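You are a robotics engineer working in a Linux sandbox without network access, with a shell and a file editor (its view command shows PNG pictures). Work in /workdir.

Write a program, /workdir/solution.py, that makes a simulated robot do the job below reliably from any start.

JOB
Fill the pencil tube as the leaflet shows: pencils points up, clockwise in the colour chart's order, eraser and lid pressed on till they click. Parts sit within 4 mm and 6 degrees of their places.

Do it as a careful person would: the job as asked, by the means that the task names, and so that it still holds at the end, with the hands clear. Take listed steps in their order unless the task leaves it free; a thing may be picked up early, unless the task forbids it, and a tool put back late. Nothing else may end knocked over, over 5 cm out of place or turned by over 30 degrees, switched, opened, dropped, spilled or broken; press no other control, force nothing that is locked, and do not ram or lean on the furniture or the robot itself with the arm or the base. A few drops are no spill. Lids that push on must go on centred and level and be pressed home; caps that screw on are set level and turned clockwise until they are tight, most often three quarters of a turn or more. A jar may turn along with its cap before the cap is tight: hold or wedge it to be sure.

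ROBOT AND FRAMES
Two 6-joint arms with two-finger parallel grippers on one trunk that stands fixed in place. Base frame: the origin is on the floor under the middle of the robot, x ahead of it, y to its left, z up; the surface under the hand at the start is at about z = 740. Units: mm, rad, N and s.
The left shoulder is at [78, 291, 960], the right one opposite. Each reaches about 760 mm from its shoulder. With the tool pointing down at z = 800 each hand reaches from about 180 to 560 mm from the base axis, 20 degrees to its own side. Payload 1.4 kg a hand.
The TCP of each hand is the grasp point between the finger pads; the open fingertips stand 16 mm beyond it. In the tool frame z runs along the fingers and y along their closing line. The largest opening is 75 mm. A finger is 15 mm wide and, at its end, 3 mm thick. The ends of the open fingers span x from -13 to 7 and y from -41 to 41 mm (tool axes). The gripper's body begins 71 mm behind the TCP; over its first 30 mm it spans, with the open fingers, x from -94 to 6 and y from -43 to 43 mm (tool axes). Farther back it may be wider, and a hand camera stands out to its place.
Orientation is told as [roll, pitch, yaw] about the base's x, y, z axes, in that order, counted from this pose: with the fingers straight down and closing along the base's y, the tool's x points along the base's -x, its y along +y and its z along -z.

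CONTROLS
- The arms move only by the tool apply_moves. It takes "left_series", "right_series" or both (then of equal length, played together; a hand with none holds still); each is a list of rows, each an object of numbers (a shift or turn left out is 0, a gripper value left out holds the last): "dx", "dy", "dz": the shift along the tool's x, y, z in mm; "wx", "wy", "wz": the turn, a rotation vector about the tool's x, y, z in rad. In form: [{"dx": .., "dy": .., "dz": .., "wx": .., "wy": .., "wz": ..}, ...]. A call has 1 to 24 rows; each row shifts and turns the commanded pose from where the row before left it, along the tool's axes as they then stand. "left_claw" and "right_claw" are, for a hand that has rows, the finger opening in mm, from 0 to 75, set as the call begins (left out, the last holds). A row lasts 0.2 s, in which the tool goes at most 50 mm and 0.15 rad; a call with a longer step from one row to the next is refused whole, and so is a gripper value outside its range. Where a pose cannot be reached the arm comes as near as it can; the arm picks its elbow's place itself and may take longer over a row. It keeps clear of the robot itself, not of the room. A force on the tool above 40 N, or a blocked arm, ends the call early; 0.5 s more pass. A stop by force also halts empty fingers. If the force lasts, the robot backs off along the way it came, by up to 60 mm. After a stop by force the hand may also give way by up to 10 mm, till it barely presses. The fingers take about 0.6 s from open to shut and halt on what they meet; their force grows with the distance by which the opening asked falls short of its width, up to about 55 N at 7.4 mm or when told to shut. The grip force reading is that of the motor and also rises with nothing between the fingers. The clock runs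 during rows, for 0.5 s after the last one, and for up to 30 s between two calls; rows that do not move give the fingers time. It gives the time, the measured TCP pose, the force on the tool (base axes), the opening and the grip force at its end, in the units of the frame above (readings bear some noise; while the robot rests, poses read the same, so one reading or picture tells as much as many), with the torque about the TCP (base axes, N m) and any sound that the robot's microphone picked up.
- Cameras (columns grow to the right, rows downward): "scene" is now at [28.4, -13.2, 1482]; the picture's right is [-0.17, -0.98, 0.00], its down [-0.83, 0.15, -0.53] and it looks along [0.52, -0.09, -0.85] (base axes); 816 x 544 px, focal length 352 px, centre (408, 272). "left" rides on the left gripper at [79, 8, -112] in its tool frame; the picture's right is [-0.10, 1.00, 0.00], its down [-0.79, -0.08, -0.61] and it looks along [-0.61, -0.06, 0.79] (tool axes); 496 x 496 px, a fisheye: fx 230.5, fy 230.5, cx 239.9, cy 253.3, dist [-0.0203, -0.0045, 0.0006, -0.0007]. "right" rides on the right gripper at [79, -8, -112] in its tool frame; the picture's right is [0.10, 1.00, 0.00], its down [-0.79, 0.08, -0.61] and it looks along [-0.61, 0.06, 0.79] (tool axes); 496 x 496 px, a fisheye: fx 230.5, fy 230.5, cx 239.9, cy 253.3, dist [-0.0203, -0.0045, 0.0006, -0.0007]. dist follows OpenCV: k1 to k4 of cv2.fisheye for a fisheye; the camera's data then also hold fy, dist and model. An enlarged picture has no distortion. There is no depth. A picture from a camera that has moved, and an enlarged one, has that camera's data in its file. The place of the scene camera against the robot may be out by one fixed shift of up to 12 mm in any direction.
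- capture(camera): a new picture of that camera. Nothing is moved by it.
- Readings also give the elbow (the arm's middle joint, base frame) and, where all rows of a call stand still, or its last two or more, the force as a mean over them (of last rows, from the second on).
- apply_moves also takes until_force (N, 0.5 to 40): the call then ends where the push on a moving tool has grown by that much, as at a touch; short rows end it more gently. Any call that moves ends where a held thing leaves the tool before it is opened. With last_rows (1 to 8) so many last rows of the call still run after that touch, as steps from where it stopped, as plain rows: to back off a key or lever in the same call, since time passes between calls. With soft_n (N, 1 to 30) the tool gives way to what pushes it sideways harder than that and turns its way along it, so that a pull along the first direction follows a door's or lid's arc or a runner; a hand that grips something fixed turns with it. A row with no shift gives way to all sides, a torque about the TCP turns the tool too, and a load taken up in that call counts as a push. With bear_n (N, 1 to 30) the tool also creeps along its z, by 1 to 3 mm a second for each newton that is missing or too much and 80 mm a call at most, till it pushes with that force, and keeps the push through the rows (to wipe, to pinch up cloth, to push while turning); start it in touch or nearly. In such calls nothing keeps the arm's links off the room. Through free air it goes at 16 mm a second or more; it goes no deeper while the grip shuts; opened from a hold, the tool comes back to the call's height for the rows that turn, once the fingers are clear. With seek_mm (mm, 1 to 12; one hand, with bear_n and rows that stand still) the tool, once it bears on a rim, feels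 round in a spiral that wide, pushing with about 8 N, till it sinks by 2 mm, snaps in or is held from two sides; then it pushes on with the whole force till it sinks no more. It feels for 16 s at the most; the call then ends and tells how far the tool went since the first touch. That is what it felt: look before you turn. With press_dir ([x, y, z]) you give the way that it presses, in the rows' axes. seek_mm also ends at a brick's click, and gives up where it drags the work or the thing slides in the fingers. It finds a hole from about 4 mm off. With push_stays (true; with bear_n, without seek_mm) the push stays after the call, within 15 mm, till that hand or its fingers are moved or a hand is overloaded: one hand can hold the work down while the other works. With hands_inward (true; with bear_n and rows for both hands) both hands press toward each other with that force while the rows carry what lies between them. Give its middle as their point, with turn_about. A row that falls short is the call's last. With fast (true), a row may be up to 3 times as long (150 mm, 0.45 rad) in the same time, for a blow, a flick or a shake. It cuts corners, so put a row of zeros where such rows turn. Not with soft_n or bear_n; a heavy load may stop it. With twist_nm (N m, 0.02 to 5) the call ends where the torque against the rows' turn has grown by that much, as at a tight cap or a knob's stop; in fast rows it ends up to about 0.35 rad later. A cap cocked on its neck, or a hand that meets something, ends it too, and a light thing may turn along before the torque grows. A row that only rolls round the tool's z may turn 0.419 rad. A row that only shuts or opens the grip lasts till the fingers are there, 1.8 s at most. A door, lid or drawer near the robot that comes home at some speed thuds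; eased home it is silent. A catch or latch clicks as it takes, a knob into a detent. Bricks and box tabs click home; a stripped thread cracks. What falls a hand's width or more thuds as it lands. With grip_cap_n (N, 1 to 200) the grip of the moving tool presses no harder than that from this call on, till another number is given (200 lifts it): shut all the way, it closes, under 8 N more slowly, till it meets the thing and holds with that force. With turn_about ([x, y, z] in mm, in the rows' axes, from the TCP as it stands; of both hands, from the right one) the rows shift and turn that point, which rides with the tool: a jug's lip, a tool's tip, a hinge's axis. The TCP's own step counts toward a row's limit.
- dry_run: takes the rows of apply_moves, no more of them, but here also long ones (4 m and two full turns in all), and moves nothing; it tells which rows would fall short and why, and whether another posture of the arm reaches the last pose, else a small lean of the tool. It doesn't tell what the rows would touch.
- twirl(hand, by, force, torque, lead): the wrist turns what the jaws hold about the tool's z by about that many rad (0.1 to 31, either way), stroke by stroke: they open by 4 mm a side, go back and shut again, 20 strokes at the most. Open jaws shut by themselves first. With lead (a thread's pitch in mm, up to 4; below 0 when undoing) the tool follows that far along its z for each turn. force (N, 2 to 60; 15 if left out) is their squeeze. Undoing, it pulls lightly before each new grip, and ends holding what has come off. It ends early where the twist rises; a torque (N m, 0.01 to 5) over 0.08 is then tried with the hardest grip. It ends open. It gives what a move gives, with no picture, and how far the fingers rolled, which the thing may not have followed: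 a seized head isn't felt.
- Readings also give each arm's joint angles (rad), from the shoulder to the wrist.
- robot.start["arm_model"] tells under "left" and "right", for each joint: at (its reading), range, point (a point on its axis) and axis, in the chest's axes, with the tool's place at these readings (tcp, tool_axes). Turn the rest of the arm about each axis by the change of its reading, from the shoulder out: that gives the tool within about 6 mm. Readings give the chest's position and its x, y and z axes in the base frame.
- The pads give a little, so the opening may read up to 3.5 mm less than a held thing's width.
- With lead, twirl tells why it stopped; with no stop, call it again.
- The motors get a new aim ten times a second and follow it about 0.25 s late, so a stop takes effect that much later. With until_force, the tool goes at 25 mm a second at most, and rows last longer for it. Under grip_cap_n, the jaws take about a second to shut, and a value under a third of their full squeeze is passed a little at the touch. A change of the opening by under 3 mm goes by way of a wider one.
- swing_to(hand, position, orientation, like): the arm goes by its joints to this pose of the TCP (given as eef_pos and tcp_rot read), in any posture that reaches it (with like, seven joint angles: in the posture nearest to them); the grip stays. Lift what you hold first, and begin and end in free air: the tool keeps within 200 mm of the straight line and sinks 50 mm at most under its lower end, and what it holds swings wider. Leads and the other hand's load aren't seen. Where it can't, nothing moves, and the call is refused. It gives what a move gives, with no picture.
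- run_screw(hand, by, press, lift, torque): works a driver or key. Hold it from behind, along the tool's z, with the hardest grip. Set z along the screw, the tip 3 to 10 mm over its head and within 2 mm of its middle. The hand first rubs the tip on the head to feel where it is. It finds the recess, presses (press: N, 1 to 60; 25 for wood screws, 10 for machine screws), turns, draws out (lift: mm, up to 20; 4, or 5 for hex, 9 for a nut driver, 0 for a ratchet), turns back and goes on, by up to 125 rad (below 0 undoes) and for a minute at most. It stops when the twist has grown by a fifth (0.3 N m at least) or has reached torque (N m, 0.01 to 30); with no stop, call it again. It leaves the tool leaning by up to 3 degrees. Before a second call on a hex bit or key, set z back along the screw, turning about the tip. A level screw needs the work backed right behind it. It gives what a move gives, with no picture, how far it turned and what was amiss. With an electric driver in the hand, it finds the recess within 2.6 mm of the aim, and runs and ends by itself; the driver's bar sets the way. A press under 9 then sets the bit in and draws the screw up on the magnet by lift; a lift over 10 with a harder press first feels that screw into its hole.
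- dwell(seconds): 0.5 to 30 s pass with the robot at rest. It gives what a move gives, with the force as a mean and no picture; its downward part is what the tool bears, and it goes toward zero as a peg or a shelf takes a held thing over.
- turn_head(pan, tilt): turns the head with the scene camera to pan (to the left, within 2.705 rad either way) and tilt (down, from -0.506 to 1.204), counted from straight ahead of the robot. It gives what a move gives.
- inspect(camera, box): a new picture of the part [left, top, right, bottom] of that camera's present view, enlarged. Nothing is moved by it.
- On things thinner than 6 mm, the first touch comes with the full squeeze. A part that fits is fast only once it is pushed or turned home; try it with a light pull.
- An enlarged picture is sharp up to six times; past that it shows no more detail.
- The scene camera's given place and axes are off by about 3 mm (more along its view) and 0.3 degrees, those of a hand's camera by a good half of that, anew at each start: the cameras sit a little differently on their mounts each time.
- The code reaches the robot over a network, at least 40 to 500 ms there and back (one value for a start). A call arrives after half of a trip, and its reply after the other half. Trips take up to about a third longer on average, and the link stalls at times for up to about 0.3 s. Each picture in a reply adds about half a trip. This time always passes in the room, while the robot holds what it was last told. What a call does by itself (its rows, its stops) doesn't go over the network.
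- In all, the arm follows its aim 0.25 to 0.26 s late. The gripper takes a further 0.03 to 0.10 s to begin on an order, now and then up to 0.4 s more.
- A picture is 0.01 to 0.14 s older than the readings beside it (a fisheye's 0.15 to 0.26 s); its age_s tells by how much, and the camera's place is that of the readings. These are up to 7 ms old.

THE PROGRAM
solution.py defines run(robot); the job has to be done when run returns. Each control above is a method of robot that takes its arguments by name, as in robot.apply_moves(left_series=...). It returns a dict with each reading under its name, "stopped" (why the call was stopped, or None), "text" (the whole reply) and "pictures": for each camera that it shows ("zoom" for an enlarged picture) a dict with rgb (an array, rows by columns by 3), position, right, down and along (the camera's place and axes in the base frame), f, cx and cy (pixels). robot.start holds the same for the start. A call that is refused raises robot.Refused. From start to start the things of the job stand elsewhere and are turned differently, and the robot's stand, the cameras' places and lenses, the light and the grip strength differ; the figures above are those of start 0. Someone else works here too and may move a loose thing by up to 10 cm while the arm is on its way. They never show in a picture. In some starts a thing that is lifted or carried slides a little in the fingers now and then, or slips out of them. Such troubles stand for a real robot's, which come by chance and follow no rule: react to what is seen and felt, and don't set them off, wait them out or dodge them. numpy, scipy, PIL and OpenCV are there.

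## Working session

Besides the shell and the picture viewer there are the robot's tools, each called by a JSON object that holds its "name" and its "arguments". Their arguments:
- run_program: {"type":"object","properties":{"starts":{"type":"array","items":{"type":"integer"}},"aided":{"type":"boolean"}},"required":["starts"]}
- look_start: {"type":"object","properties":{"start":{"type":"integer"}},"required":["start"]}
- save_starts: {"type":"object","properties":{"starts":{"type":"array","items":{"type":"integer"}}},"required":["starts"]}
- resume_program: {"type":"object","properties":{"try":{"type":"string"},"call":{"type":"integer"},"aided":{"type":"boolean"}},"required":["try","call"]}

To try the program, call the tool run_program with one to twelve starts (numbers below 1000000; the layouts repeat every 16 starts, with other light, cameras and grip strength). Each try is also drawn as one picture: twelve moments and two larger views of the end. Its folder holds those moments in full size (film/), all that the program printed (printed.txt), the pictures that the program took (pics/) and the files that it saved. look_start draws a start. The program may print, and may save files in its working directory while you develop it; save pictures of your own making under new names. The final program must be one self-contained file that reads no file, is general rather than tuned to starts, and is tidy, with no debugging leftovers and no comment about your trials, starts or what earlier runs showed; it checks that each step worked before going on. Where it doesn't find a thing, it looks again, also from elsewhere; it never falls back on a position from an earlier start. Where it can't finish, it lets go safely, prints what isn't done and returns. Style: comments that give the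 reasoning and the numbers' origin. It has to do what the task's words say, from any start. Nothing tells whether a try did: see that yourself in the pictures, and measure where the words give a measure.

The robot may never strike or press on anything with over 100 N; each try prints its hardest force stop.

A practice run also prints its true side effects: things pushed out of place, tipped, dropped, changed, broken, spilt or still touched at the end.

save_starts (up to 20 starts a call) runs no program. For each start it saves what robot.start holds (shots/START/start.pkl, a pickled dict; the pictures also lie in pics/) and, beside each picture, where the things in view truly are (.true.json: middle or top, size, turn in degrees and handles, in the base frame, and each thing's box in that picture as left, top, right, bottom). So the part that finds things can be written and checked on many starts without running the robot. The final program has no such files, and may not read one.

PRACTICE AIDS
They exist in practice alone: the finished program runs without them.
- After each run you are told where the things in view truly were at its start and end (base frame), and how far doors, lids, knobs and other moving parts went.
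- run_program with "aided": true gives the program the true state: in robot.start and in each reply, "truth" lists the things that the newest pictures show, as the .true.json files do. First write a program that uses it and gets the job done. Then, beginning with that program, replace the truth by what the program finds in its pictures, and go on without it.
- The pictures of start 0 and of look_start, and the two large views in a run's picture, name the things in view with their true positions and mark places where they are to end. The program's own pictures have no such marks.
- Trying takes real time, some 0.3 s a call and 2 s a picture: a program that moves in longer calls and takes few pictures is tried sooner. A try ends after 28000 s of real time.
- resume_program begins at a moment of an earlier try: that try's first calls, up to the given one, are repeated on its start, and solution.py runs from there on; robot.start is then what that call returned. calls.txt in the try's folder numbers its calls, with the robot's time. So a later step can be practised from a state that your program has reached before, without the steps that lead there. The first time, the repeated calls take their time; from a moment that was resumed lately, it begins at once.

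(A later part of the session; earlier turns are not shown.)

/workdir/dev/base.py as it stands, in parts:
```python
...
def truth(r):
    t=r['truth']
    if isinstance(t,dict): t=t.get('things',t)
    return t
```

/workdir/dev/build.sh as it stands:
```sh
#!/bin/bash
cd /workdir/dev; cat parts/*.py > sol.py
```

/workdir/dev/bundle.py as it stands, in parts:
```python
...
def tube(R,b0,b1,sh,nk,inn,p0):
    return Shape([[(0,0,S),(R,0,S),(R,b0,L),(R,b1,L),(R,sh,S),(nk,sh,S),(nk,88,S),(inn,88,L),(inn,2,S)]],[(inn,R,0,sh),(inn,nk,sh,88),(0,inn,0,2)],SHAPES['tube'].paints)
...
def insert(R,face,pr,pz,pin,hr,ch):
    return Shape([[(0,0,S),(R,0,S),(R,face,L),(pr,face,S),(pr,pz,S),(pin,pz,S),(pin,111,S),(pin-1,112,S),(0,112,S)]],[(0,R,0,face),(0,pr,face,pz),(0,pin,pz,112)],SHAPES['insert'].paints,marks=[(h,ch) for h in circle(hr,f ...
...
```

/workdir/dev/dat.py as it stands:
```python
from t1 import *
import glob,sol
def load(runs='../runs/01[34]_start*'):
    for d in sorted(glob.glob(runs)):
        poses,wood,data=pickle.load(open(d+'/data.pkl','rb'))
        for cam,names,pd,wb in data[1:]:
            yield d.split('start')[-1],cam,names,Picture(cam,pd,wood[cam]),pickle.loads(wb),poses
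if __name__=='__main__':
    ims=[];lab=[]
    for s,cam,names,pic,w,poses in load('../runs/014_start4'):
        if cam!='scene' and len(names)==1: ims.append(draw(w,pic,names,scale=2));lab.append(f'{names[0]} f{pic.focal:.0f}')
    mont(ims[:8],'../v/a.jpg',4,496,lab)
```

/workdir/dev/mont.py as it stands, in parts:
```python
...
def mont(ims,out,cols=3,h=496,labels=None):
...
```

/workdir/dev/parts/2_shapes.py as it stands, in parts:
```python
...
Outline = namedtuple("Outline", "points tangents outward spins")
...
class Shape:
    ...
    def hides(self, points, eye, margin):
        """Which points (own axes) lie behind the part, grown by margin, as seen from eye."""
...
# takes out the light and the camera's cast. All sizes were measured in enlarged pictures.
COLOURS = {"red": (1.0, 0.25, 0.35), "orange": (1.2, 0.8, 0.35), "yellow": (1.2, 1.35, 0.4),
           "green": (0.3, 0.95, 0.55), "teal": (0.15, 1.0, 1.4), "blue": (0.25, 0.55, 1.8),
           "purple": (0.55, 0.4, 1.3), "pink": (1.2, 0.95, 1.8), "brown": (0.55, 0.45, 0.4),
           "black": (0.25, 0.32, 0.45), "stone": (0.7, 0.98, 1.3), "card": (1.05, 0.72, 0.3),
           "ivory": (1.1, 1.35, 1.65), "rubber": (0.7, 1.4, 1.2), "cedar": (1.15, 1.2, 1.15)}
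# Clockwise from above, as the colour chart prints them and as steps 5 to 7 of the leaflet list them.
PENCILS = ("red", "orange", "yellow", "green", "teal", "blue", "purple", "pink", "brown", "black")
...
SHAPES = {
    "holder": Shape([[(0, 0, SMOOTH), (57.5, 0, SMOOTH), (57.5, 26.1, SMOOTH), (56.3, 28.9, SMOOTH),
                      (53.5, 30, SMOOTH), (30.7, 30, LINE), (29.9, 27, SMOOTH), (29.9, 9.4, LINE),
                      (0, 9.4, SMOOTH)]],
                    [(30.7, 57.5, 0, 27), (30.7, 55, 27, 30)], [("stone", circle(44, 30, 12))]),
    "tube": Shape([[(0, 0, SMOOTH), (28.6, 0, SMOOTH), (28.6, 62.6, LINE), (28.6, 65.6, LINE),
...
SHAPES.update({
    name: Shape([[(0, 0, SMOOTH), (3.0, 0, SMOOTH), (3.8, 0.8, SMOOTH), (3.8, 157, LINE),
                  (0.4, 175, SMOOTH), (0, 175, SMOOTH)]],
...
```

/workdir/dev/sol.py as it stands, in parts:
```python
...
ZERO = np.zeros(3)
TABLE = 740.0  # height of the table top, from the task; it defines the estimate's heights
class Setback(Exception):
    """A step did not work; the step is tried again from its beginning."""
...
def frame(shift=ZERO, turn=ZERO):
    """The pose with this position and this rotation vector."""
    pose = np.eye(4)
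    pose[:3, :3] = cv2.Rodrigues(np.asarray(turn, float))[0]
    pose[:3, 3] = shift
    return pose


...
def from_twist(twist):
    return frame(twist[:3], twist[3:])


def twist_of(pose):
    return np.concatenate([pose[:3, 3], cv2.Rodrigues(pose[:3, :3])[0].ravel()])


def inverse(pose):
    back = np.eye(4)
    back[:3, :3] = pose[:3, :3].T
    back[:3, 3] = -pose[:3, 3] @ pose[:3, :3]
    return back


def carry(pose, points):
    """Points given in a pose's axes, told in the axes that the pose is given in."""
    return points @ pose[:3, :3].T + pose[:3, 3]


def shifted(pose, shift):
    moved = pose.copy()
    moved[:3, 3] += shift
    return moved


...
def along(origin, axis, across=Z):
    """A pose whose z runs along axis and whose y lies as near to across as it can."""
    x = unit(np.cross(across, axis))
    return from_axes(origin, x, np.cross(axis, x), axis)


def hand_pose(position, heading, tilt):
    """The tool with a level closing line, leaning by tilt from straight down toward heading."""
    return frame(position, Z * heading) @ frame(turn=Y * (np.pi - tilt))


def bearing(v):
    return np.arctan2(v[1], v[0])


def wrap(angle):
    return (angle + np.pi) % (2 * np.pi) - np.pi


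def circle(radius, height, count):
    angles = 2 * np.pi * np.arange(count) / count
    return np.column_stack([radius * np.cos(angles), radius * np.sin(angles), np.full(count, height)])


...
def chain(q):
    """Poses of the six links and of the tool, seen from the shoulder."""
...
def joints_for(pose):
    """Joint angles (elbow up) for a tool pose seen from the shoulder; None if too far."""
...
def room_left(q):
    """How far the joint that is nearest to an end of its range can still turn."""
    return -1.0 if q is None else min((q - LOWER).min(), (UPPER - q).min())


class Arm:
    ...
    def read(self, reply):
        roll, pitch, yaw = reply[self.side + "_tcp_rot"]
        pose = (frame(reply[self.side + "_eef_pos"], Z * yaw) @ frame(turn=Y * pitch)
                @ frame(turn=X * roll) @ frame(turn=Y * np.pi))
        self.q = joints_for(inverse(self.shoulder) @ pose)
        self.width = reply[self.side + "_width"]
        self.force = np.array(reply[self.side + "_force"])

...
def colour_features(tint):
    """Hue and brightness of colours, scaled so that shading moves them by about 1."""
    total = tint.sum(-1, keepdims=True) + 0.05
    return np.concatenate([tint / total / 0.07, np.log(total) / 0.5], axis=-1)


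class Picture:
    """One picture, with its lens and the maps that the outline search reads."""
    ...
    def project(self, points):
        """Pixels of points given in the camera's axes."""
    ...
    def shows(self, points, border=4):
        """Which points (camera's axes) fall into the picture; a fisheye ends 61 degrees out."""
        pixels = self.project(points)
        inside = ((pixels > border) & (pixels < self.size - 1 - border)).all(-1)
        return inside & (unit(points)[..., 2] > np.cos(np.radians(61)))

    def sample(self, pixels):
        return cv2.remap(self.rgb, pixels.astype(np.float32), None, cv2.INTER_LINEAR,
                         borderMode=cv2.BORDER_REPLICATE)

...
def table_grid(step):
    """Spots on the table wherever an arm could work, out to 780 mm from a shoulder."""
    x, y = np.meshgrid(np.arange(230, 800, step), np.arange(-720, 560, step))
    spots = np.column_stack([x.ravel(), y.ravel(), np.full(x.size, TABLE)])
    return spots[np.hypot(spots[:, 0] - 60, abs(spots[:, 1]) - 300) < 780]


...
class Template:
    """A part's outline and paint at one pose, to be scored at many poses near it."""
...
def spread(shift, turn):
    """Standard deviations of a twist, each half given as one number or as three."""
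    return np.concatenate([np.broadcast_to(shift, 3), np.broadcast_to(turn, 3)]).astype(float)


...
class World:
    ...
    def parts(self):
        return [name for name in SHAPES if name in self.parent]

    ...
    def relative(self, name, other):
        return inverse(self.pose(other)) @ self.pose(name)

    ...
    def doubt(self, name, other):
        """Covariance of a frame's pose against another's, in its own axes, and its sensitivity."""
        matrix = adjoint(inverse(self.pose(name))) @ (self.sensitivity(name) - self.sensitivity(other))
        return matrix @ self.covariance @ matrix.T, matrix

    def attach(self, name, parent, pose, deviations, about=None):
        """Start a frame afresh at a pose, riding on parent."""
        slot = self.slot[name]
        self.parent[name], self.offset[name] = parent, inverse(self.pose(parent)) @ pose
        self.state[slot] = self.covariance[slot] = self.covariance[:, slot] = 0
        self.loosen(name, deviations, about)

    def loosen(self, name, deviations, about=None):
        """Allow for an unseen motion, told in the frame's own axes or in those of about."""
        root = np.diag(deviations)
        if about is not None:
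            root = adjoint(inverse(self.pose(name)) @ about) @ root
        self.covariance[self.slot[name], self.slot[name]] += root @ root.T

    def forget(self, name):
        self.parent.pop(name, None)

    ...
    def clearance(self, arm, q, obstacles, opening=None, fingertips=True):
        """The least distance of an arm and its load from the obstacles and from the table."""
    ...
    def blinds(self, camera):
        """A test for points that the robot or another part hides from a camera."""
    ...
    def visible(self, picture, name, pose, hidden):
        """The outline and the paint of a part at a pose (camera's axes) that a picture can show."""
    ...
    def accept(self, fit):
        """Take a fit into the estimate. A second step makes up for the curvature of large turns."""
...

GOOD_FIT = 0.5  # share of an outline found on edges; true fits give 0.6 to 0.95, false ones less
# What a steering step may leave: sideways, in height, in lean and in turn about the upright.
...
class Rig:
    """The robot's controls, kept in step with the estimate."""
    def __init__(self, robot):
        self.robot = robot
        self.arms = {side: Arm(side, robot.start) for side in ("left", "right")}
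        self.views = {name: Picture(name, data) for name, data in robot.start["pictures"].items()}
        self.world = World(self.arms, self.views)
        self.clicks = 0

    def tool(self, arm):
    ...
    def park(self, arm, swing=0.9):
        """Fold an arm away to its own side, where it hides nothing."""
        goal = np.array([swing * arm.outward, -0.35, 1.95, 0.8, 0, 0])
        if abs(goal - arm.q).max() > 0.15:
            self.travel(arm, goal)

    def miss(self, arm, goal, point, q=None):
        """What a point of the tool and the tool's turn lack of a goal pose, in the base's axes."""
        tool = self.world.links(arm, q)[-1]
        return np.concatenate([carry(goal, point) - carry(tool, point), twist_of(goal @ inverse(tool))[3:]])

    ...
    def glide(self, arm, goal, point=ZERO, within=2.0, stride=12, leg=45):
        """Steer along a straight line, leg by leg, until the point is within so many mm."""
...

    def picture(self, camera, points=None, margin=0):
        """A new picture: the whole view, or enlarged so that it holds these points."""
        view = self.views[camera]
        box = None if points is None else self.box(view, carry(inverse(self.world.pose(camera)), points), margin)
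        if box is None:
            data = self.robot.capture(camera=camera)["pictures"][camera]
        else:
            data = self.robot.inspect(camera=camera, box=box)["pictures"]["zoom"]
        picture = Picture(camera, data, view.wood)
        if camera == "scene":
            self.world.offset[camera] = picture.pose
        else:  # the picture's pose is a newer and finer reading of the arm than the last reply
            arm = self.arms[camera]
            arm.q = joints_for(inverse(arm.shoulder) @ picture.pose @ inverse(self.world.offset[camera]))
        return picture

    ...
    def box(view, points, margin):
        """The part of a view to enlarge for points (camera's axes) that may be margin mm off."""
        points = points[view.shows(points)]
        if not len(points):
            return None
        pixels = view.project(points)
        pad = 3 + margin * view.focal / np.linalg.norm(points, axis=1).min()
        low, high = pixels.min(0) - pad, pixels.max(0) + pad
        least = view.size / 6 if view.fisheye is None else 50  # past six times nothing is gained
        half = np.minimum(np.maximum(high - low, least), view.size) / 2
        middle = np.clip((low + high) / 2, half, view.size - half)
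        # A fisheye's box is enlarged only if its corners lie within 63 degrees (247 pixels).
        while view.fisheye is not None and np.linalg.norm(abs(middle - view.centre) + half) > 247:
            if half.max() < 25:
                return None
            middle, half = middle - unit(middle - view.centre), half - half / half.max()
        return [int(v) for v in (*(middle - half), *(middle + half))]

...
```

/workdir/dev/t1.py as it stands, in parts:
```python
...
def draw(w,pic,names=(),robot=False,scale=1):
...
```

```bash
cd /workdir/dev; cat ../runs/014_start4/calls.txt | head -12; python3 - <<'E'
import pickle
st=pickle.load(open('/workdir/shots/2/start.pkl','rb'));print(st.keys());print({k:v for k,v in st['pictures']['scene'].items() if k!='rgb'})
for s in range(16):
    st=pickle.load(open(f'/workdir/shots/{s}/start.pkl','rb'));print(s,st['head pan, tilt'],st['pictures']['scene']['f'],st['chest position'])
E
cat > col.py <<'E'
from dat import *
import collections
C=collections.defaultdict(list)
for s,cam,names,pic,w,poses in load():
    hid=w.blinds(cam)
    for n in names:
        if (s,n,cam,len(names))==('4','blue','left',1): continue
        T=w.relative(n,cam);o,pa=w.visible(pic,n,T,hid)
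        for c,sp in pa:
            if len(sp): C[c,cam=='scene'].append(np.median(pic.sample(pic.project(carry(T,sp))[None])[0],0)/pic.wood)
for k in sorted(C):
    a=np.array(C[k]);f=colour_features(a);print(k,len(a),np.median(a,0).round(2),'feat',np.median(f,0).round(1),'sd',f.std(0).round(2),'now',colour_features(np.array(COLOURS[k[0]])).round(1))
E
sed -i 's/(3.8, 0.8, SMOOTH), (3.8, 157, LINE)/(3.7, 0.9, SMOOTH), (3.7, 156.8, LINE)/; s/(3.0, 0, SMOOTH), (3.7/(2.8, 0, SMOOTH), (3.7/' parts/2_shapes.py; ./build.sh; python3 col.py
```

```text
1 3.4 s apply_moves
2 7.0 s apply_moves
3 7.2 s capture
4 7.7 s inspect
5 8.3 s inspect
6 9.0 s inspect
7 9.7 s inspect
8 10.4 s inspect
9 10.9 s inspect
10 17.5 s apply_moves
11 17.8 s inspect
12 21.3 s apply_moves
dict_keys(['stopped', 'text', 'time', 'left_eef_pos', 'left_tcp_rot', 'left_force', 'left_ft_torque', 'left_width', 'left_gripper_force', 'left_joint angles', 'left_elbow', 'right_eef_pos', 'right_tcp_rot', 'right_force', 'right_ft_torque', 'right_width', 'right_gripper_force', 'right_joint angles', 'right_elbow', 'chest position', 'chest axes', 'head pan, tilt', 'pictures', 'arm_model'])
{'position': array([  19.4,  -30.9, 1478.9]), 'right': array([-0.4269, -0.9043,  0.    ]), 'down': array([-0.7853,  0.3707, -0.4959]), 'along': array([ 0.4484, -0.2117, -0.8684]), 'f': 379.9, 'cx': 408.0, 'cy': 272.0, 'age_s': 0.037}
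0 [-0.175, 1.009] 352.4 [-0.1, 0.0, 960.0]
1 [-0.197, 0.99] 346.0 [0.0, -0.1, 960.2]
2 [-0.442, 1.052] 379.9 [-0.1, 0.1, 960.1]
3 [-0.314, 0.955] 309.0 [-0.0, -0.1, 960.1]
4 [-0.075, 1.124] 334.0 [-0.2, 0.1, 959.8]
5 [-0.063, 1.028] 347.9 [0.0, -0.1, 960.1]
6 [-0.237, 0.963] 403.3 [-0.2, -0.1, 959.9]
7 [-0.298, 0.983] 366.0 [0.2, 0.1, 960.0]
8 [-0.457, 0.838] 306.2 [-0.2, 0.0, 960.1]
9 [0.077, 0.824] 313.7 [0.1, -0.1, 960.0]
10 [-0.138, 0.817] 309.7 [0.2, -0.0, 960.0]
11 [-0.442, 0.792] 318.7 [-0.0, 0.1, 959.9]
12 [-0.311, 1.038] 382.7 [-0.1, -0.0, 959.9]
13 [-0.204, 0.888] 401.9 [-0.0, -0.0, 960.1]
14 [-0.091, 0.853] 305.3 [0.1, 0.0, 960.0]
15 [-0.175, 1.0] 357.5 [0.0, -0.2, 960.0]
('black', False) 12 [0.21 0.22 0.24] feat [ 4.   4.4  4.8 -0.7] sd [0.23 0.1  0.33 0.44] now [3.3 4.3 6.  0.1]
('black', True) 6 [0.26 0.31 0.38] feat [ 3.8  4.4  5.3 -0. ] sd [0.1  0.06 0.11 0.24] now [3.3 4.3 6.  0.1]
('blue', False) 17 [0.26 0.41 1.14] feat [2.1 3.2 8.5 1.2] sd [0.22 0.11 0.31 0.21] now [1.3 3.  9.7 1.9]
('blue', True) 6 [0.27 0.51 1.48] feat [1.7 3.2 9.1 1.7] sd [0.09 0.05 0.12 0.16] now [1.3 3.  9.7 1.9]
('brown', False) 12 [0.42 0.32 0.26] feat [5.7 4.2 3.6 0.1] sd [0.29 0.09 0.26 0.27] now [5.4 4.4 3.9 0.7]
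('brown', True) 6 [0.59 0.45 0.39] feat [5.7 4.3 3.8 0.8] sd [0.1  0.02 0.13 0.22] now [5.4 4.4 3.9 0.7]
('card', False) 17 [0.82 0.52 0.2 ] feat [7.3 4.5 1.9 1. ] sd [0.43 0.13 0.5  0.4 ] now [7.1 4.9 2.  1.5]
('card', True) 12 [1.1  0.74 0.3 ] feat [7.1 4.9 2.  1.6] sd [0.17 0.07 0.2  0.38] now [7.1 4.9 2.  1.5]
('cedar', False) 120 [0.72 0.65 0.68] feat [4.9 4.5 4.3 1.6] sd [1.22 0.7  1.42 0.57] now [4.6 4.8 4.6 2.5]
('cedar', True) 60 [1.17 1.18 1.15] feat [4.7 4.7 4.6 2.5] sd [0.08 0.03 0.1  0.2 ] now [4.6 4.8 4.6 2.5]
('green', False) 12 [0.28 0.68 0.41] feat [2.8 6.6 4.2 0.7] sd [0.22 0.41 0.31 0.32] now [2.3 7.3 4.2 1.2]
('green', True) 6 [0.33 0.96 0.57] feat [2.6 7.1 4.3 1.3] sd [0.07 0.1  0.08 0.2 ] now [2.3 7.3 4.2 1.2]
('ivory', False) 8 [0.87 0.92 1.08] feat [4.2 4.6 5.3 2.1] sd [0.13 0.04 0.16 0.36] now [3.8 4.6 5.7 2.8]
('ivory', True) 6 [1.03 1.2  1.45] feat [4.1 4.6 5.4 2.6] sd [0.12 0.03 0.15 0.19] now [3.8 4.6 5.7 2.8]
('orange', False) 18 [0.81 0.49 0.25] feat [7.1 4.4 2.3 0.9] sd [0.45 0.13 0.53 0.36] now [7.1 4.8 2.1 1.8]
('orange', True) 6 [1.27 0.82 0.34] feat [7.3 4.7 2.  1.8] sd [0.1  0.02 0.12 0.19] now [7.1 4.8 2.1 1.8]
('pink', False) 12 [0.98 0.64 1.05] feat [5.1 3.3 5.6 2. ] sd [0.18 0.12 0.16 0.21] now [4.3 3.4 6.4 2.8]
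('pink', True) 6 [1.18 0.79 1.37] feat [5.  3.4 5.7 2.4] sd [0.08 0.03 0.09 0.14] now [4.3 3.4 6.4 2.8]
('purple', False) 12 [0.44 0.32 0.82] feat [3.8 2.9 7.2 1. ] sd [0.17 0.2  0.29 0.3 ] now [3.4 2.5 8.1 1.7]
('purple', True) 6 [0.6  0.44 1.31] feat [3.6 2.7 7.7 1.7] sd [0.09 0.05 0.1  0.2 ] now [3.4 2.5 8.1 1.7]
('red', False) 12 [0.74 0.27 0.29] feat [8.1 2.7 3.  0.5] sd [0.78 0.29 0.56 0.34] now [8.7 2.2 3.  1. ]
('red', True) 6 [1.01 0.35 0.38] feat [8.1 2.8 3.  1.1] sd [0.17 0.06 0.13 0.2 ] now [8.7 2.2 3.  1. ]
('rubber', False) 5 [0.37 0.67 0.65] feat [3.4 5.6 4.9 1.1] sd [0.31 0.03 0.34 0.38] now [3.  6.  5.1 2.4]
('rubber', True) 6 [0.75 1.36 1.36] feat [3.2 5.5 5.4 2.5] sd [0.11 0.09 0.16 0.36] now [3.  6.  5.1 2.4]
('stone', False) 5 [0.45 0.53 0.67] feat [3.6 4.5 5.8 1.1] sd [0.09 0.02 0.11 0.39] now [3.3 4.6 6.1 2.2]
('stone', True) 6 [0.74 0.95 1.26] feat [3.5 4.5 6.  2.2] sd [0.08 0.03 0.1  0.05] now [3.3 4.6 6.1 2.2]
('teal', False) 12 [0.18 0.69 0.89] feat [1.5 5.5 7.  1.2] sd [0.16 0.08 0.13 0.15] now [0.8 5.5 7.7 1.9]
('teal', True) 6 [0.23 1.04 1.38] feat [1.2 5.5 7.3 2. ] sd [0.07 0.06 0.08 0.17] now [0.8 5.5 7.7 1.9]
('yellow', False) 12 [1.06 1.01 0.28] feat [6.4 6.  1.6 1.8] sd [0.41 0.24 0.62 0.35] now [5.7 6.4 1.9 2.2]
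('yellow', True) 6 [1.17 1.17 0.26] feat [6.3 6.3 1.4 1.9] sd [0.08 0.08 0.12 0.15] now [5.7 6.4 1.9 2.2]
```

```bash
cd /workdir/dev; python3 - <<'E'
p='parts/2_shapes.py';s=open(p).read()
i=s.index('COLOURS = {');j=s.index('# Clockwise from above')
s=s[:i]+'''COLOURS = {"red": (0.9, 0.31, 0.34), "orange": (1.1, 0.69, 0.31), "yellow": (1.12, 1.1, 0.27),
           "green": (0.31, 0.85, 0.51), "teal": (0.21, 0.9, 1.18), "blue": (0.27, 0.47, 1.35),
           "purple": (0.54, 0.39, 1.1), "pink": (1.1, 0.73, 1.24), "brown": (0.52, 0.4, 0.34),
           "black": (0.23, 0.27, 0.31), "stone": (0.64, 0.8, 1.05), "card": (0.98, 0.65, 0.26),
           "ivory": (0.97, 1.09, 1.3), "rubber": (0.59, 1.05, 1.02), "cedar": (1.05, 1.05, 1.03)}
'''+s[j:]
open(p,'w').write(s)
p='parts/3_picture.py';s=open(p).read()
s=s.replace("np.log(total) / 0.5","np.log(total) / 0.6");open(p,'w').write(s)
p='parts/5_rig.py';s=open(p).read()
s=s.replace('''        else:  # the picture's pose is a newer and finer reading of the arm than the last reply
            arm = self.arms[camera]
            arm.q = joints_for(inverse(arm.shoulder) @ picture.pose @ inverse(self.world.offset[camera]))
''','''        else:  # the picture's pose is a newer reading of the arm than the last reply
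            arm, mounts = self.arms[camera], self.mounts[camera]
            seat = inverse(arm.shoulder) @ picture.pose
            mounts.append(twist_of(inverse(chain(arm.q)[-1] @ self.world.offset[camera]) @ seat))
            arm.q = joints_for(seat @ inverse(self.world.offset[camera] @ from_twist(np.median(mounts, axis=0))))
''').replace('''        self.clicks = 0
''','''        self.mounts = {side: [] for side in self.arms}  # how cameras' and tools' readings differ
        self.clicks = 0
''')
open(p,'w').write(s)
E
cat > parts/6_find.py <<'E'

# ------------------------------------------------------------------ finding parts

RACK = 761.4  # height of a pencil's axis in the tray's racks


def standing_places(world, picture, name):
    """The best-scoring upright place of a part in each cell of the table that a picture shows."""
    back, hidden = inverse(world.pose(picture.camera)), world.blinds(picture.camera)
    cell = 80
    for middle in table_grid(cell):
        pose = back @ frame(middle + 3 * Z)  # halfway between the table and the tray's floor
        if not picture.shows(pose[:3, 3], -40):
            continue
        step = max(2.5 * np.linalg.norm(pose[:3, 3]) / picture.focal, 2.0)  # 2.5 pixels
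        steps = np.arange(-cell / 2, cell / 2 + step, step)
        twists = np.zeros((len(steps) ** 2, 6))
        twists[:, :2] = list(itertools.product(steps, steps))
        shape, eye = SHAPES[name], inverse(pose)[:3, 3]
        outline = shape.outline(eye)
        keep = ~shape.hides(outline.points, eye, -0.5) & ~outline.spins.any(1)
        scores = Template(picture, pose, Outline(*(a[keep] for a in outline)), shape.paints).scores(twists, 1)
        place = middle + 3 * Z + twists[scores.argmax(), :3]
        if not hidden(place[None] + Z * shape.height / 2, name)[0]:
            yield scores.max(), place


def lying_places(world, picture, name, height):
    """Where a picture shows a bar of a pencil's colour and length: score, middle and direction."""
    back, likeness = inverse(world.pose(picture.camera)), picture.likeness(name)

    def like(points):
        x, y = np.moveaxis(np.clip(picture.project(carry(back, points)) + 0.5, 0, picture.size - 1), -1, 0)
        return likeness[y.astype(int), x.astype(int)] / 255

    spots = table_grid(3) + Z * (height - TABLE)
    spots = spots[picture.shows(carry(back, spots))]
    # Only thin things count: the colour must fade 8 mm off on two opposite sides.
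    sides = np.array([like(spots + off) for off in circle(8, 0, 8)])
    thin = like(spots) - np.maximum(sides[:4], sides[4:]).min(0)
    spots = spots[np.argsort(-thin)[:300]]
    ways = circle(1, 0, 180)[:90]
    runs = np.linspace(-74, 74, 12)[:, None] * ways[:, None]
    bars, aside = spots[:, None, None] + runs, 9 * np.cross(Z, ways)[:, None]
    scores = (like(bars) - np.maximum(like(bars + aside), like(bars - aside))).mean(-1)
    for k in np.argsort(-scores.max(1))[:40]:
        yield scores[k].max(), spots[k], ways[scores[k].argmax()]


def apart(places, distance, count):
    """The best few of scored places, no two of them near each other."""
    chosen = []
    for entry in sorted(places, key=lambda entry: -entry[0]):
        if all(np.linalg.norm(entry[1] - other[1]) > distance for other in chosen):
            chosen.append(entry)
    return chosen[:count]


class Finder:
    """Searches the whole table for parts whose place is not known."""

    def __init__(self, rig):
        self.rig, self.world = rig, rig.world

    def survey(self):
        """The reachable table from the scene camera, in overlapping tiles enlarged three times."""
        view = self.rig.views["scene"]
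        spots = carry(inverse(self.world.pose("scene")), np.vstack([table_grid(20) + Z * z for z in (0, 120)]))
        pixels = view.project(spots[view.shows(spots)])
        tile, low = view.size / 2.5, pixels.min(0)
        high = np.maximum(pixels.max(0) - tile, low)
        counts = np.ceil((high - low) / (tile - 90)).astype(int) + 1  # 90 pixels hold a pencil
        corners = itertools.product(*map(np.linspace, low, high, counts))
        return [self.rig.enlarged("scene", [*corner, *(corner + tile)]) for corner in corners]

    def find(self, name, pictures, height=RACK):
        """Try the likeliest places in enlarged pictures until the part's outline fits at one."""
        world = self.world
        world.forget(name)
        if name in PENCILS:
            places = [(*entry, picture.camera) for picture in pictures
                      for entry in lying_places(world, picture, name, height)]
            trials = [([along(middle - 78 * way * sign, way * sign, np.cross(Z, way * sign)) for sign in (1, -1)],
                       spread((0.5, 4, 8), (0.03, 0.004, 0.02)), camera)
                      for _, middle, way, camera in apart(places, 15, 3)]
        else:
            places = [(*entry, picture.camera) for picture in pictures
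                      for entry in standing_places(world, picture, name)]
            turns = np.radians((0, 12, 24)) if name == "insert" else [0]
            trials = [([frame(place, Z * turn) for turn in turns], spread((5, 5, 3), (0.003, 0.003, 0.1)), camera)
                      for _, place, camera in apart(places, 20, 4)]
        return any(self.confirm(name, *trial) for trial in trials)

    def confirm(self, name, poses, deviations, camera):
        """Keep the one of these poses that fits an enlarged picture best, if it fits well."""
        world = self.world
        picture, fits = self.rig.picture(camera, carry(poses[0], SHAPES[name].skin), 20), []
        for pose in poses:
            world.attach(name, None, pose, deviations)
            fits.append(world.fit(picture, name))
        qualities = [fit.quality if fit else 0 for fit in fits]
        best = int(np.argmax(qualities))
        if qualities[best] < SURE_FIT:
            world.forget(name)
            return False
        world.attach(name, None, poses[best], deviations)
        world.accept(fits[best])
        return True

E
python3 - <<'E'
p='/workdir/dev/parts/5_rig.py';s=open(p).read()
i=s.index("    def picture(self");j=s.index("        if camera == \"scene\":")
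s=s[:i]+'''    def picture(self, camera, points, margin):
        """A new picture, enlarged so that it holds these points even if they are margin mm off."""
        return self.enlarged(camera, self.box(self.views[camera], carry(inverse(self.world.pose(camera)), points), margin))

    def enlarged(self, camera, box):
        """A new picture of a box of the view, or of the whole view if there is no box."""
        if box is None:
            data = self.robot.capture(camera=camera)["pictures"][camera]
        else:
            data = self.robot.inspect(camera=camera, box=[int(v) for v in box])["pictures"]["zoom"]
        picture = Picture(camera, data, self.views[camera].wood)
'''+s[j:]
s=s.replace("return [int(v) for v in (*(middle - half), *(middle + half))]","return [*(middle - half), *(middle + half)]")
s=s.replace("GOOD_FIT = 0.5  # share of an outline found on edges; true fits give 0.6 to 0.95, false ones less","# The share of an outline found on edges: true fits give 0.6 to 0.95, false ones less.\nGOOD_FIT, SURE_FIT = 0.5, 0.6")
open(p,'w').write(s)
E
cat > parts/7_job.py <<'E'

# ------------------------------------------------------------------ the job

# base: what a part goes on; seat: the height of its foot there; mouth: the height at which it
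# enters; grip: the height of the pads on it; width: its width there; opening: of the fingers
# around it; squeeze and press: newtons for holding it and for pressing it home.
Part = namedtuple("Part", "base seat mouth grip width opening squeeze press")
PARTS = {"tube": Part("holder", 9.4, 30, 50, 57, 75, 12, 0),
         "insert": Part("tube", 2, 88, 95, 12, 32, 25, 0),
         "eraser": Part("insert", 104, 112, 15, 17, 40, 25, 25),
         "lid": Part("tube", 68, 88, 108, 58.6, 75, 18, 25)}
PENCIL = Part("insert", 2, 79.8, 150, 7, 19, 20, 0)
PAD = np.array([-3.0, 0, 5])  # the middle of the pads in the tool's axes
# How far a part may shift and turn between the pads, in the tool's axes, as it is taken or carried.
SETTLING, SLIP = spread((1.5, 0.4, 1.5), (0.012, 0.03, 0.012)), spread((1.5, 0.1, 1.5), (0.004, 0.03, 0.004))


def gripping(point, heading, tilt):
    """The tool's pose with the middle of its pads at a point."""
    return hand_pose(point, heading, tilt) @ frame(-PAD)


def backed(pose, distance):
    """A tool pose drawn back along the fingers, and up by 0.4 of that."""
    return shifted(pose, distance * (0.4 * Z - pose[:3, 2]))


class Job:
    """The leaflet's steps, each with its checks."""

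    def __init__(self, robot):
        self.rig = Rig(robot)
        self.world, self.arms = self.rig.world, list(self.rig.arms.values())
        self.finder = Finder(self.rig)

    # -- planning

    def ease(self, arm, poses, opening, ignore):
        """Up to 1: how much room an arm has at these poses, in its joints and among the parts."""
        joints = [self.world.joints(arm, pose) for pose in poses]
        room = min(room_left(q) for q in joints)
        if room < 0.08:
            return -1
        obstacles = self.world.obstacles(arm, ignore)
        gap = min(self.world.clearance(arm, q, obstacles, opening, fingertips=False) for q in joints)
        return min(room / 0.35, gap / 20, 1)

    def best_heading(self, arm, point, tilt, rise, opening, ignore, liked):
        """The roomiest heading for a grip at a point, the nearer to the liked one the better."""
        def merit(heading):
            grip = gripping(point, heading, tilt)
            poses = [grip, backed(grip, 60), shifted(grip, Z * rise)]
            return self.ease(arm, poses, opening, ignore) - 0.25 * abs(wrap(heading - liked))
        headings = bearing(point - arm.shoulder[:3, 3]) + np.linspace(-0.9, 0.9, 13)
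        return max((merit(heading), heading) for heading in headings)

    def fitting_heading(self, arm, name, tilt):
        """From which side to fit a part: best across the scene camera's view, for two views."""
        part = PARTS.get(name, PENCIL)
        base = self.world.pose(part.base)[:3, 3]
        liked = bearing(base - self.world.pose("scene")[:3, 3]) - arm.outward * 1.1
        foot = part.mouth - 35 if name in PENCILS else part.seat
        rise = self.clear_height(name) + 25 - foot
        return self.best_heading(arm, base + Z * (foot + part.grip), tilt, rise, part.opening,
                                 [name, part.base, *PENCILS], liked)

    def picking_heading(self, arm, name, tilt):
        point = carry(self.world.pose(name), Z * PARTS[name].grip)
        return self.best_heading(arm, point, tilt, 40, PARTS[name].opening, [name],
                                 bearing(point - arm.shoulder[:3, 3]))

    def clear_height(self, name):
        """The height above its base's foot at which a part clears all that stands in the tube."""
        part = PARTS.get(name, PENCIL)
        return part.mouth if name in PARTS and name != "lid" else 180

    # -- single actions

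    def see(self, camera, *names, focus=None):
        """Measure parts; the first one has to be there."""
        if not self.rig.look(camera, names, focus)[names[0]]:
            raise Setback(f"the {camera} camera does not show the {names[0]} where it was")

    def take(self, arm, name, grip, part):
        """Close in on a part and grip it. grip() gives the tool's pose from the newest estimate."""
        rig, world = self.rig, self.world
        unsure = np.sqrt(np.trace(world.doubt(name, arm.side)[0][:3, :3]))
        arm.opening = part.opening
        rig.travel(arm, self.reach(arm, backed(grip(), 95 if unsure > 8 else 55)), **{arm.side + "_claw": part.opening})
        for distance in (50, 22, 0)[unsure <= 8:]:
            self.see(arm.side, name)
            rig.glide(arm, backed(grip(), distance), PAD, 1.5 + distance / 12)
        self.see(arm.side, name)
        rig.glide(arm, grip(), PAD, 1.2)
        rig.claw(arm, 0, part.squeeze)
        if not -5 < arm.width - part.width < 2.5:
            raise Setback(f"the fingers shut to {arm.width:.0f} mm on the {name}")
        arm.holds = name
        pose, tool = world.pose(name), rig.tool(arm)
        at_pads = carry(pose, Z * carry(inverse(pose), carry(tool, PAD))[2])
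        world.attach(name, arm.side + " tool", shifted(pose, -tool[:3, 1] * carry(inverse(tool), at_pads)[1]), SETTLING, tool)

    def reach(self, arm, pose):
        q = self.world.joints(arm, pose)
        if room_left(q) < 0.02:
            raise Setback(f"the {arm.side} arm cannot reach that far")
        return q

    def let_go(self, arm, opening, base, distance=45):
        """Open the fingers, leave the part on its base, and draw the hand back."""
        name, arm.holds = arm.holds, None
        self.world.attach(name, base, self.world.pose(name), spread(1.5, 0.015))
        self.rig.claw(arm, opening)
        self.rig.glide(arm, backed(self.rig.tool(arm), distance), PAD, 8, stride=20, leg=25)

    def over(self, arm, base, spot, heading):
        """The tool's pose that holds its part upright with the foot at a spot of the base."""
        foot, tool = self.world.pose(base) @ frame(spot), self.world.relative(arm.side + " tool", arm.holds)
        return foot @ frame(turn=Z * (heading + np.pi / 2 - bearing((foot @ tool)[:3, 1]))) @ tool

    def foot(self, arm):
        return self.world.relative(arm.holds, arm.side + " tool")[:3, 3]

    def gauge(self, arm, base, mouth, cameras, slip):
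        """Measure the held part and its base together; gives the foot's place from the mouth."""
        name, world = arm.holds, self.world
        world.loosen(name, slip * SLIP, self.rig.tool(arm))
        others = [base] if base == "holder" else [base, world.parent[base]]
        focus = np.vstack([carry(world.pose(name), SHAPES[name].skin[SHAPES[name].skin[:, 2] < 45]),
                           carry(world.pose(base), circle(58 if base == "holder" else 30, 30 if base == "holder" else 80, 12))])
        seen = [self.rig.look(camera, [name, *others], focus) for camera in cameras]
        if not any(view[name] for view in seen):
            raise Setback(f"the {name} is not seen in the hand")
        if not any(view[other] for view in seen for other in others):
            raise Setback(f"the {base} is not where it was")
        return world.relative(name, base)[:3, 3] - mouth

    def enter(self, arm, base, mouth, heading, clear):
        """Bring the held part's foot down into a mouth of its base."""
        rig, both = self.rig, (arm.side, "scene")

        def above(height):
            return self.over(arm, base, mouth + Z * height, heading)

        height = clear - mouth[2] + 25
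        rig.travel(arm, self.reach(arm, above(height)))
        self.gauge(arm, base, mouth, both, 1)
        for height in np.linspace(height - 15, 6, int(height // 35) + 1)[::1] if height > 30 else [6]:
            rig.glide(arm, above(height), self.foot(arm), 1.5, leg=20)
            self.gauge(arm, base, mouth, both if height == 6 else both[:1], 0.2)
        for _ in range(8):
            rig.glide(arm, above(2), self.foot(arm), 0.5, stride=4)
            for _ in range(3):
                rig.steer(arm, above(-5), self.foot(arm), stride=3, touching=True)
            if self.gauge(arm, base, mouth, both, 0.5)[2] < -2.5:
                return
        raise Setback(f"the {arm.holds} does not go into the {base}")

    def sink(self, arm, base, spot, heading, press):
        """Lower an entered part to a spot of its base, in short legs that keep it on the axis."""
        rig, world, name = self.rig, self.world, arm.holds
        left = world.relative(name, base)[2, 3] - spot[2]
        for height in np.linspace(left, 0, int(left // 8) + 2)[1:]:
            rig.steer(arm, self.over(arm, base, spot + Z * height, heading), self.foot(arm), stride=4, touching=True)
        clicks = rig.clicks
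        for push in (0, 3) if not press else np.linspace(0, press, 6):
            rig.steer(arm, self.over(arm, base, spot - Z, heading), self.foot(arm), stride=4, push=push, touching=True)
            if rig.clicks > clicks:
                break

    # -- the steps

    def fit_part(self, name):
        rig, world, part = self.rig, self.world, PARTS[name]
        self.see("scene", name)
        options = [(min(self.picking_heading(arm, name, tilt)[0], self.fitting_heading(arm, name, tilt)[0])
                    - 0.5 * abs(tilt - 0.6), k, tilt)
                   for k, arm in enumerate(self.arms) for tilt in (0.45, 0.6, 0.75, 0.9, 1.05, 1.2)]
        merit, k, tilt = max(options)
        arm = self.arms[k]
        if merit < -0.6:
            raise Setback(f"no arm reaches both the {name} and the {part.base}")
        rig.park(self.arms[1 - k])
        heading = self.picking_heading(arm, name, tilt)[1]
        self.take(arm, name, lambda: gripping(carry(world.pose(name), Z * part.grip), heading, tilt), part)
        rig.glide(arm, shifted(rig.tool(arm), 35 * Z), PAD, 6)
        heading = self.fitting_heading(arm, name, tilt)[1]
        self.enter(arm, part.base, Z * part.mouth, heading, self.clear_height(name))
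        self.sink(arm, part.base, Z * part.seat, heading, part.press)
        self.let_go(arm, part.opening, part.base)
        rig.park(arm)
        self.see("scene", name, part.base)
E
./build.sh
cat > h.py <<'E'
"""dev harness"""
import sys,os,time,pickle,json,traceback,zlib
sys.path.insert(0,'/workdir/dev')
import sol
from sol import *
from t1 import draw
NAMES={'round stone holder':'holder','short card tube':'tube','ten-hole insert':'insert','round cap eraser':'eraser','tall clear lid':'lid',**{c+' drawing pencil':c for c in PENCILS}}
np.set_printoptions(precision=1,suppress=True,linewidth=220)
class Spy:
    def __init__(s,robot,n=0): s.r=robot;s.n=n;s.start=robot.start;s.Refused=robot.Refused;s.truth={}
    def __getattr__(s,k):
        if k.startswith('__'): raise AttributeError(k)
        def call(**a):
            r=getattr(s.r,k)(**a);s.n+=1;s.last=r
            for p in r.get('pictures',{}).values(): s.data=p
            for t in r.get('truth') or []: s.truth[NAMES.get(t['name'],t['name'])]=t
            return r
        return call
def log(*a): print(*a,file=LOG)
def install(robot,n=0):
    global LOG,SPY
    LOG=open('log.txt','w',buffering=1);os.makedirs('L',exist_ok=True);SPY=spy=Spy(robot,n)
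    def wrap_(cls,name,f):
        o=getattr(cls,name);setattr(cls,name,lambda s,*a,**k:f(o,s,*a,**k))
    Q={}
    def fit(o,s,pic,name):
        f=o(s,pic,name);Q[name]=f;Q['pic']=pic;return f
    wrap_(World,'fit',fit)
    def enl(o,s,cam,box):
        p=o(s,cam,box);Q['w']=pickle.dumps(s.world);return p
    wrap_(Rig,'enlarged',enl)
    def save(s,cam,names):
        d=dict(spy.data);d['rgb']=cv2.imencode('.jpg',d['rgb'][:,:,::-1],[1,97])[1]
        open(f'L/{spy.n:04d}.pkl','wb').write(zlib.compress(pickle.dumps((cam,names,d,s.views[cam].wood,Q['w'],pickle.dumps(s.world))),1))
    def look(o,s,cam,names,*a,**k):
        t=time.process_time();r=o(s,cam,names,*a,**k);save(s,cam,names);w=s.world
        x=' '.join(f"{n}:"+(f"q{Q[n].quality:.2f}/{Q[n].count} d{np.linalg.norm(Q[n].twist[:3]):.1f}" if Q.get(n) else 'hid') for n in names[:4])
        n=names[0];b=PARTS.get(n,PENCIL).base if n!='holder' else None;e=''
        if n in w.parent and w.parent[n] is not None and b in w.parent:
            T=w.relative(n,b);e=f'| rel {T[:3,3]} lean {T[:2,2]*1e3} sd {np.sqrt(np.diag(w.doubt(n,b)[0])[:3]).round(2).tolist()}'
        log(f'{spy.n} LOOK {cam} f{spy.data["f"]:.0f} {x} {e} ({time.process_time()-t:.1f}s)');return r
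    wrap_(Rig,'look',look)
    def conf(o,s,name,poses,dev,cam):
        r=o(s,name,poses,dev,cam);save(s.rig,cam,[name]);log(f'{spy.n} CONFIRM {name} {r} q{Q[name] and round(Q[name].quality,2)}',s.world.pose(name)[:3,3] if r else poses[0][:3,3]);return r
    wrap_(Finder,'confirm',conf)
    def extra():
        r=spy.last;return (f" STOP {r['stopped']}" if r['stopped'] else '')+''.join(f' [{k}: {v}]' for k,v in r.items() if not k.startswith(('left_','right_','chest','head')) and k not in('stopped','text','time','pictures','truth'))
    def steer(o,s,arm,goal,point=ZERO,*a,**k):
        m=s.miss(arm,goal,point);r=o(s,arm,goal,point,*a,**k);m2=s.miss(arm,goal,point)
        log(f'{spy.n}  steer {arm.side[0]} {m[:3]} -> {m2[:3]} {m2[3:]*1e3} F{arm.force} w{arm.width:.1f}',*([f"push {k['push']:.0f}"] if k.get('push') else []),'T'*k.get('touching',0),extra());return r
    wrap_(Rig,'steer',steer)
    def travel(o,s,arm,goal,**k):
        try: return o(s,arm,goal,**k)
        finally: log(f'{spy.n} TRAVEL {arm.side} t={spy.last.get("time")} to {s.tool(arm)[:3,3]} room {room_left(goal):.2f} w{arm.width:.1f}',extra())
    wrap_(Rig,'travel',travel)
    def claw(o,s,arm,*a,**k):
        o(s,arm,*a,**k);log(f'{spy.n} CLAW {arm.side} {a} w{arm.width} grip {spy.last[arm.side+"_gripper_force"]} F{arm.force}',extra())
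    wrap_(Rig,'claw',claw)
    for nm in('take','enter','sink','let_go'):
        def f(o,s,*a,nm=nm,**k):
            ck(s);log(f'{spy.n} == {nm}',*[x for x in a if isinstance(x,(str,float,int))]);return o(s,*a,**k)
        if hasattr(Job,nm): wrap_(Job,nm,f)
    return spy
def ck(job):
    r=job.rig.robot;job.rig.robot=None
    V={k:(v.rgb,dict(v.__dict__)) for k,v in job.rig.views.items()}
    for v in job.rig.views.values(): v.rgb=None
    open(f'L/ck{SPY.n:04d}.pkl','wb').write(zlib.compress(pickle.dumps(job),1));job.rig.robot=r
    for k,v in job.rig.views.items(): v.rgb=V[k][0]
def restore(robot,run,n):
    spy=install(robot,n);job=pickle.loads(zlib.decompress(open(f'/workdir/runs/{run}/L/ck{n:04d}.pkl','rb').read()));job.rig.robot=spy;return job
E
cat > show.py <<'E'
from t1 import *
import sys,zlib,glob
def get(run,n):
    cam,names,d,wood,w0,w1=pickle.loads(zlib.decompress(open(glob.glob(f'/workdir/runs/{run}*/L/{n:04d}.pkl')[0],'rb').read()))
    d['rgb']=cv2.imdecode(d['rgb'],1)[:,:,::-1];return cam,names,Picture(cam,d,wood),pickle.loads(w0),pickle.loads(w1)
if __name__=='__main__':
    ims=[];ns=[int(a) for a in sys.argv[2:]]
    for n in ns:
        cam,names,pic,w0,w=get(sys.argv[1],n);im=draw(w,pic,[x for x in names if x in w.parent],scale=2)
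        ims.append(im[:,(im.shape[1]-im.shape[0])//2:][:,:im.shape[0]] if len(ns)>2 else im)
    mont(ims,'/workdir/v/a.jpg',3 if len(ns)!=4 else 2,500 if len(ns)>4 else 600,ns)
E
cat > ../solution.py <<'E'
import sys
sys.path.insert(0,'/workdir/dev')
import h
from h import *
def run(robot):
    job=Job(install(robot));rig=job.rig
    try:
        for a in job.arms: rig.park(a)
        t=time.process_time();pics=job.finder.survey();log(len(pics))
        for n in SHAPES:
            job.finder.find(n,pics);log(n,round(time.process_time()-t,1))
        for n in('tube','insert','eraser'):
            ck(job);log(h.SPY.n,'#####',n);job.fit_part(n)
    except Exception: log(traceback.format_exc())
E
```

```text
(no output)
```

{"name": "run_program", "arguments": {"starts": [2], "aided": true}}

```text
start 2: the program ran to its end; ended at 100 s after 28 calls; force stops 0; side effects: none; picture: runs/015_start2/film.png
truly, at the start (base frame, mm): round stone holder middle [459.0, -99.0, 755.0], turned 98.0 degrees; short card tube middle [550.0, -284.0, 790.0], turned 104.0 degrees; ten-hole insert middle [378.0, -262.0, 796.0], turned 13.0 degrees; red drawing pencil middle [520.0, 151.0, 761.0], turned -90.0 degrees; orange drawing pencil middle [520.0, 55.0, 761.0], turned -90.0 degrees; yellow drawing pencil middle [520.0, 223.0, 761.0], turned -90.0 degrees; green drawing pencil middle [520.0, 103.0, 761.0], turned -90.0 degrees; teal drawing pencil middle [520.0, 7.0, 761.0], turned -90.0 degrees; blue drawing pencil middle [520.0, 175.0, 761.0], turned -90.0 degrees; purple drawing pencil middle [520.0, 79.0, 761.0], turned -90.0 degrees; pink drawing pencil middle [520.0, 199.0, 761.0], turned -90.0 degrees; brown drawing pencil middle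 [520.0, 31.0, 761.0], turned -90.0 degrees; black drawing pencil middle [520.0, 127.0, 761.0], turned -90.0 degrees; round cap eraser middle [649.0, -183.0, 752.0], turned 30.0 degrees; tall clear lid middle [422.0, -488.0, 801.0], turned -89.0 degrees; pencil tray middle [520.0, 115.0, 750.0], turned -90.0 degrees
truly, at the end (base frame, mm): round stone holder middle [459.0, -99.0, 755.0], turned 98.0 degrees; short card tube middle [550.0, -284.0, 790.0], turned 104.0 degrees; ten-hole insert middle [378.0, -262.0, 796.0], turned 13.0 degrees; red drawing pencil middle [520.0, 151.0, 761.0], turned -90.0 degrees; orange drawing pencil middle [520.0, 55.0, 761.0], turned -90.0 degrees; yellow drawing pencil middle [520.0, 223.0, 761.0], turned -90.0 degrees; green drawing pencil middle [520.0, 103.0, 761.0], turned -90.0 degrees; teal drawing pencil middle [520.0, 7.0, 761.0], turned -90.0 degrees; blue drawing pencil middle [520.0, 175.0, 761.0], turned -90.0 degrees; purple drawing pencil middle [520.0, 79.0, 761.0], turned -90.0 degrees; pink drawing pencil middle [520.0, 199.0, 761.0], turned -90.0 degrees; brown drawing pencil middle [520.0, 31.0, 761.0], turned -90.0 degrees; black drawing pencil middle [520.0, 127.0, 761.0], turned -90.0 degrees; round cap eraser middle [649.0, -183.0, 752.0], turned 30.0 degrees; tall clear lid middle [422.0, -488.0, 801.0], turned -89.0 degrees; tube tray middle [515.0, -290.0, 747.0], turned -90.0 degrees
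```

```bash
cd /workdir/runs/015_start2; cat log.txt
```

```text
1 TRAVEL left t=3.5 to [ 246.   542.5 1058.9] room 0.74 w74.8  [left joints allow a turn about the tool's z of: [2.094, -2.094]]
2 TRAVEL right t=6.9 to [ 249.7 -536.8 1054.2] room 0.74 w74.9  [right joints allow a turn about the tool's z of: [2.094, -2.094]]
9
12 CONFIRM holder True q0.84 [ 462.5 -104.3  742.8]
holder 14.1
13 CONFIRM tube True q0.91 [ 557.  -290.8  745. ]
tube 28.3
14 CONFIRM insert True q0.56 [ 384.  -268.2  738.1]
insert 42.3
15 CONFIRM eraser True q0.9 [ 654.6 -188.   742. ]
eraser 46.9
16 CONFIRM lid True q0.97 [ 423.7 -490.8  746.8]
lid 58.5
17 CONFIRM red True q0.75 [438.3 147.1 761.4]
red 61.1
18 CONFIRM orange True q0.77 [438.6  50.7 761.4]
orange 63.7
19 CONFIRM yellow True q0.75 [438.5 219.6 761.4]
yellow 66.3
20 CONFIRM green True q0.77 [438.5  98.9 761.4]
green 69.0
21 CONFIRM teal True q0.7 [438.8   2.5 761.4]
teal 71.6
22 CONFIRM blue True q0.74 [438.5 171.4 761.4]
blue 74.2
23 CONFIRM purple True q0.89 [438.8  75.1 761.4]
purple 76.7
24 CONFIRM pink True q0.78 [439.  195.8 761.4]
pink 79.3
25 CONFIRM brown True q0.75 [439.6  26.6 761.3]
brown 82.0
26 CONFIRM black True q0.77 [439.9 123.3 761.3]
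black 84.6
26 ##### tube
27 LOOK scene f2280 tube:q0.90/160 d0.2  (0.3s)
27 == take tube
28 TRAVEL right t=100.3 to [ 500.3 -306.1  913.2] room 1.05 w74.9  [right joints allow a turn about the tool's z of: [2.443, -1.745]]
Traceback (most recent call last):
  File "solution.py", line 13, in run
    ck(job);log(h.SPY.n,'#####',n);job.fit_part(n)
                                   ~~~~~~~~~~~~^^^
  File "/workdir/dev/sol.py", line 1266, in fit_part
    self.take(arm, name, lambda: gripping(carry(world.pose(name), Z * part.grip), heading, tilt), part)
    ~~~~~~~~~^^^^^^^^^^^^^^^^^^^^^^^^^^^^^^^^^^^^^^^^^^^^^^^^^^^^^^^^^^^^^^^^^^^^^^^^^^^^^^^^^^^^^^^^^^
  File "/workdir/dev/h.py", line 24, in <lambda>
    o=getattr(cls,name);setattr(cls,name,lambda s,*a,**k:f(o,s,*a,**k))
                                                         ~^^^^^^^^^^^^
  File "/workdir/dev/h.py", line 61, in f
    ck(s);log(f'{spy.n} == {nm}',*[x for x in a if isinstance(x,(str,float,int))]);return o(s,*a,**k)
                                                                                          ~^^^^^^^^^^
  File "/workdir/dev/sol.py", line 1171, in take
    for distance in (50, 22, 0)[unsure <= 8:]:
                    ~~~~~~~~~~~^^^^^^^^^^^^^^
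TypeError: slice indices must be integers or None or have an __index__ method
```

```bash
cd /workdir/dev; sed -i 's/for distance in (50, 22, 0)\[unsure <= 8:\]:/for distance in (50, 22, 0) if unsure > 8 else (22, 0):/' parts/7_job.py; ./build.sh
sed -i "s/'left_','right_','chest','head'/'left_','right_','chest','head','left joints','right joints'/" h.py
cat > ../solution.py <<'E'
import sys
sys.path.insert(0,'/workdir/dev')
import h
from h import *
def run(robot):
    job=restore(robot,'015_start2',26);rig=job.rig
    try:
        for n in('tube','insert','eraser'):
            ck(job);log(h.SPY.n,'#####',n);job.fit_part(n)
    except Exception: log(traceback.format_exc(limit=-2))
E
```

```text
(no output)
```

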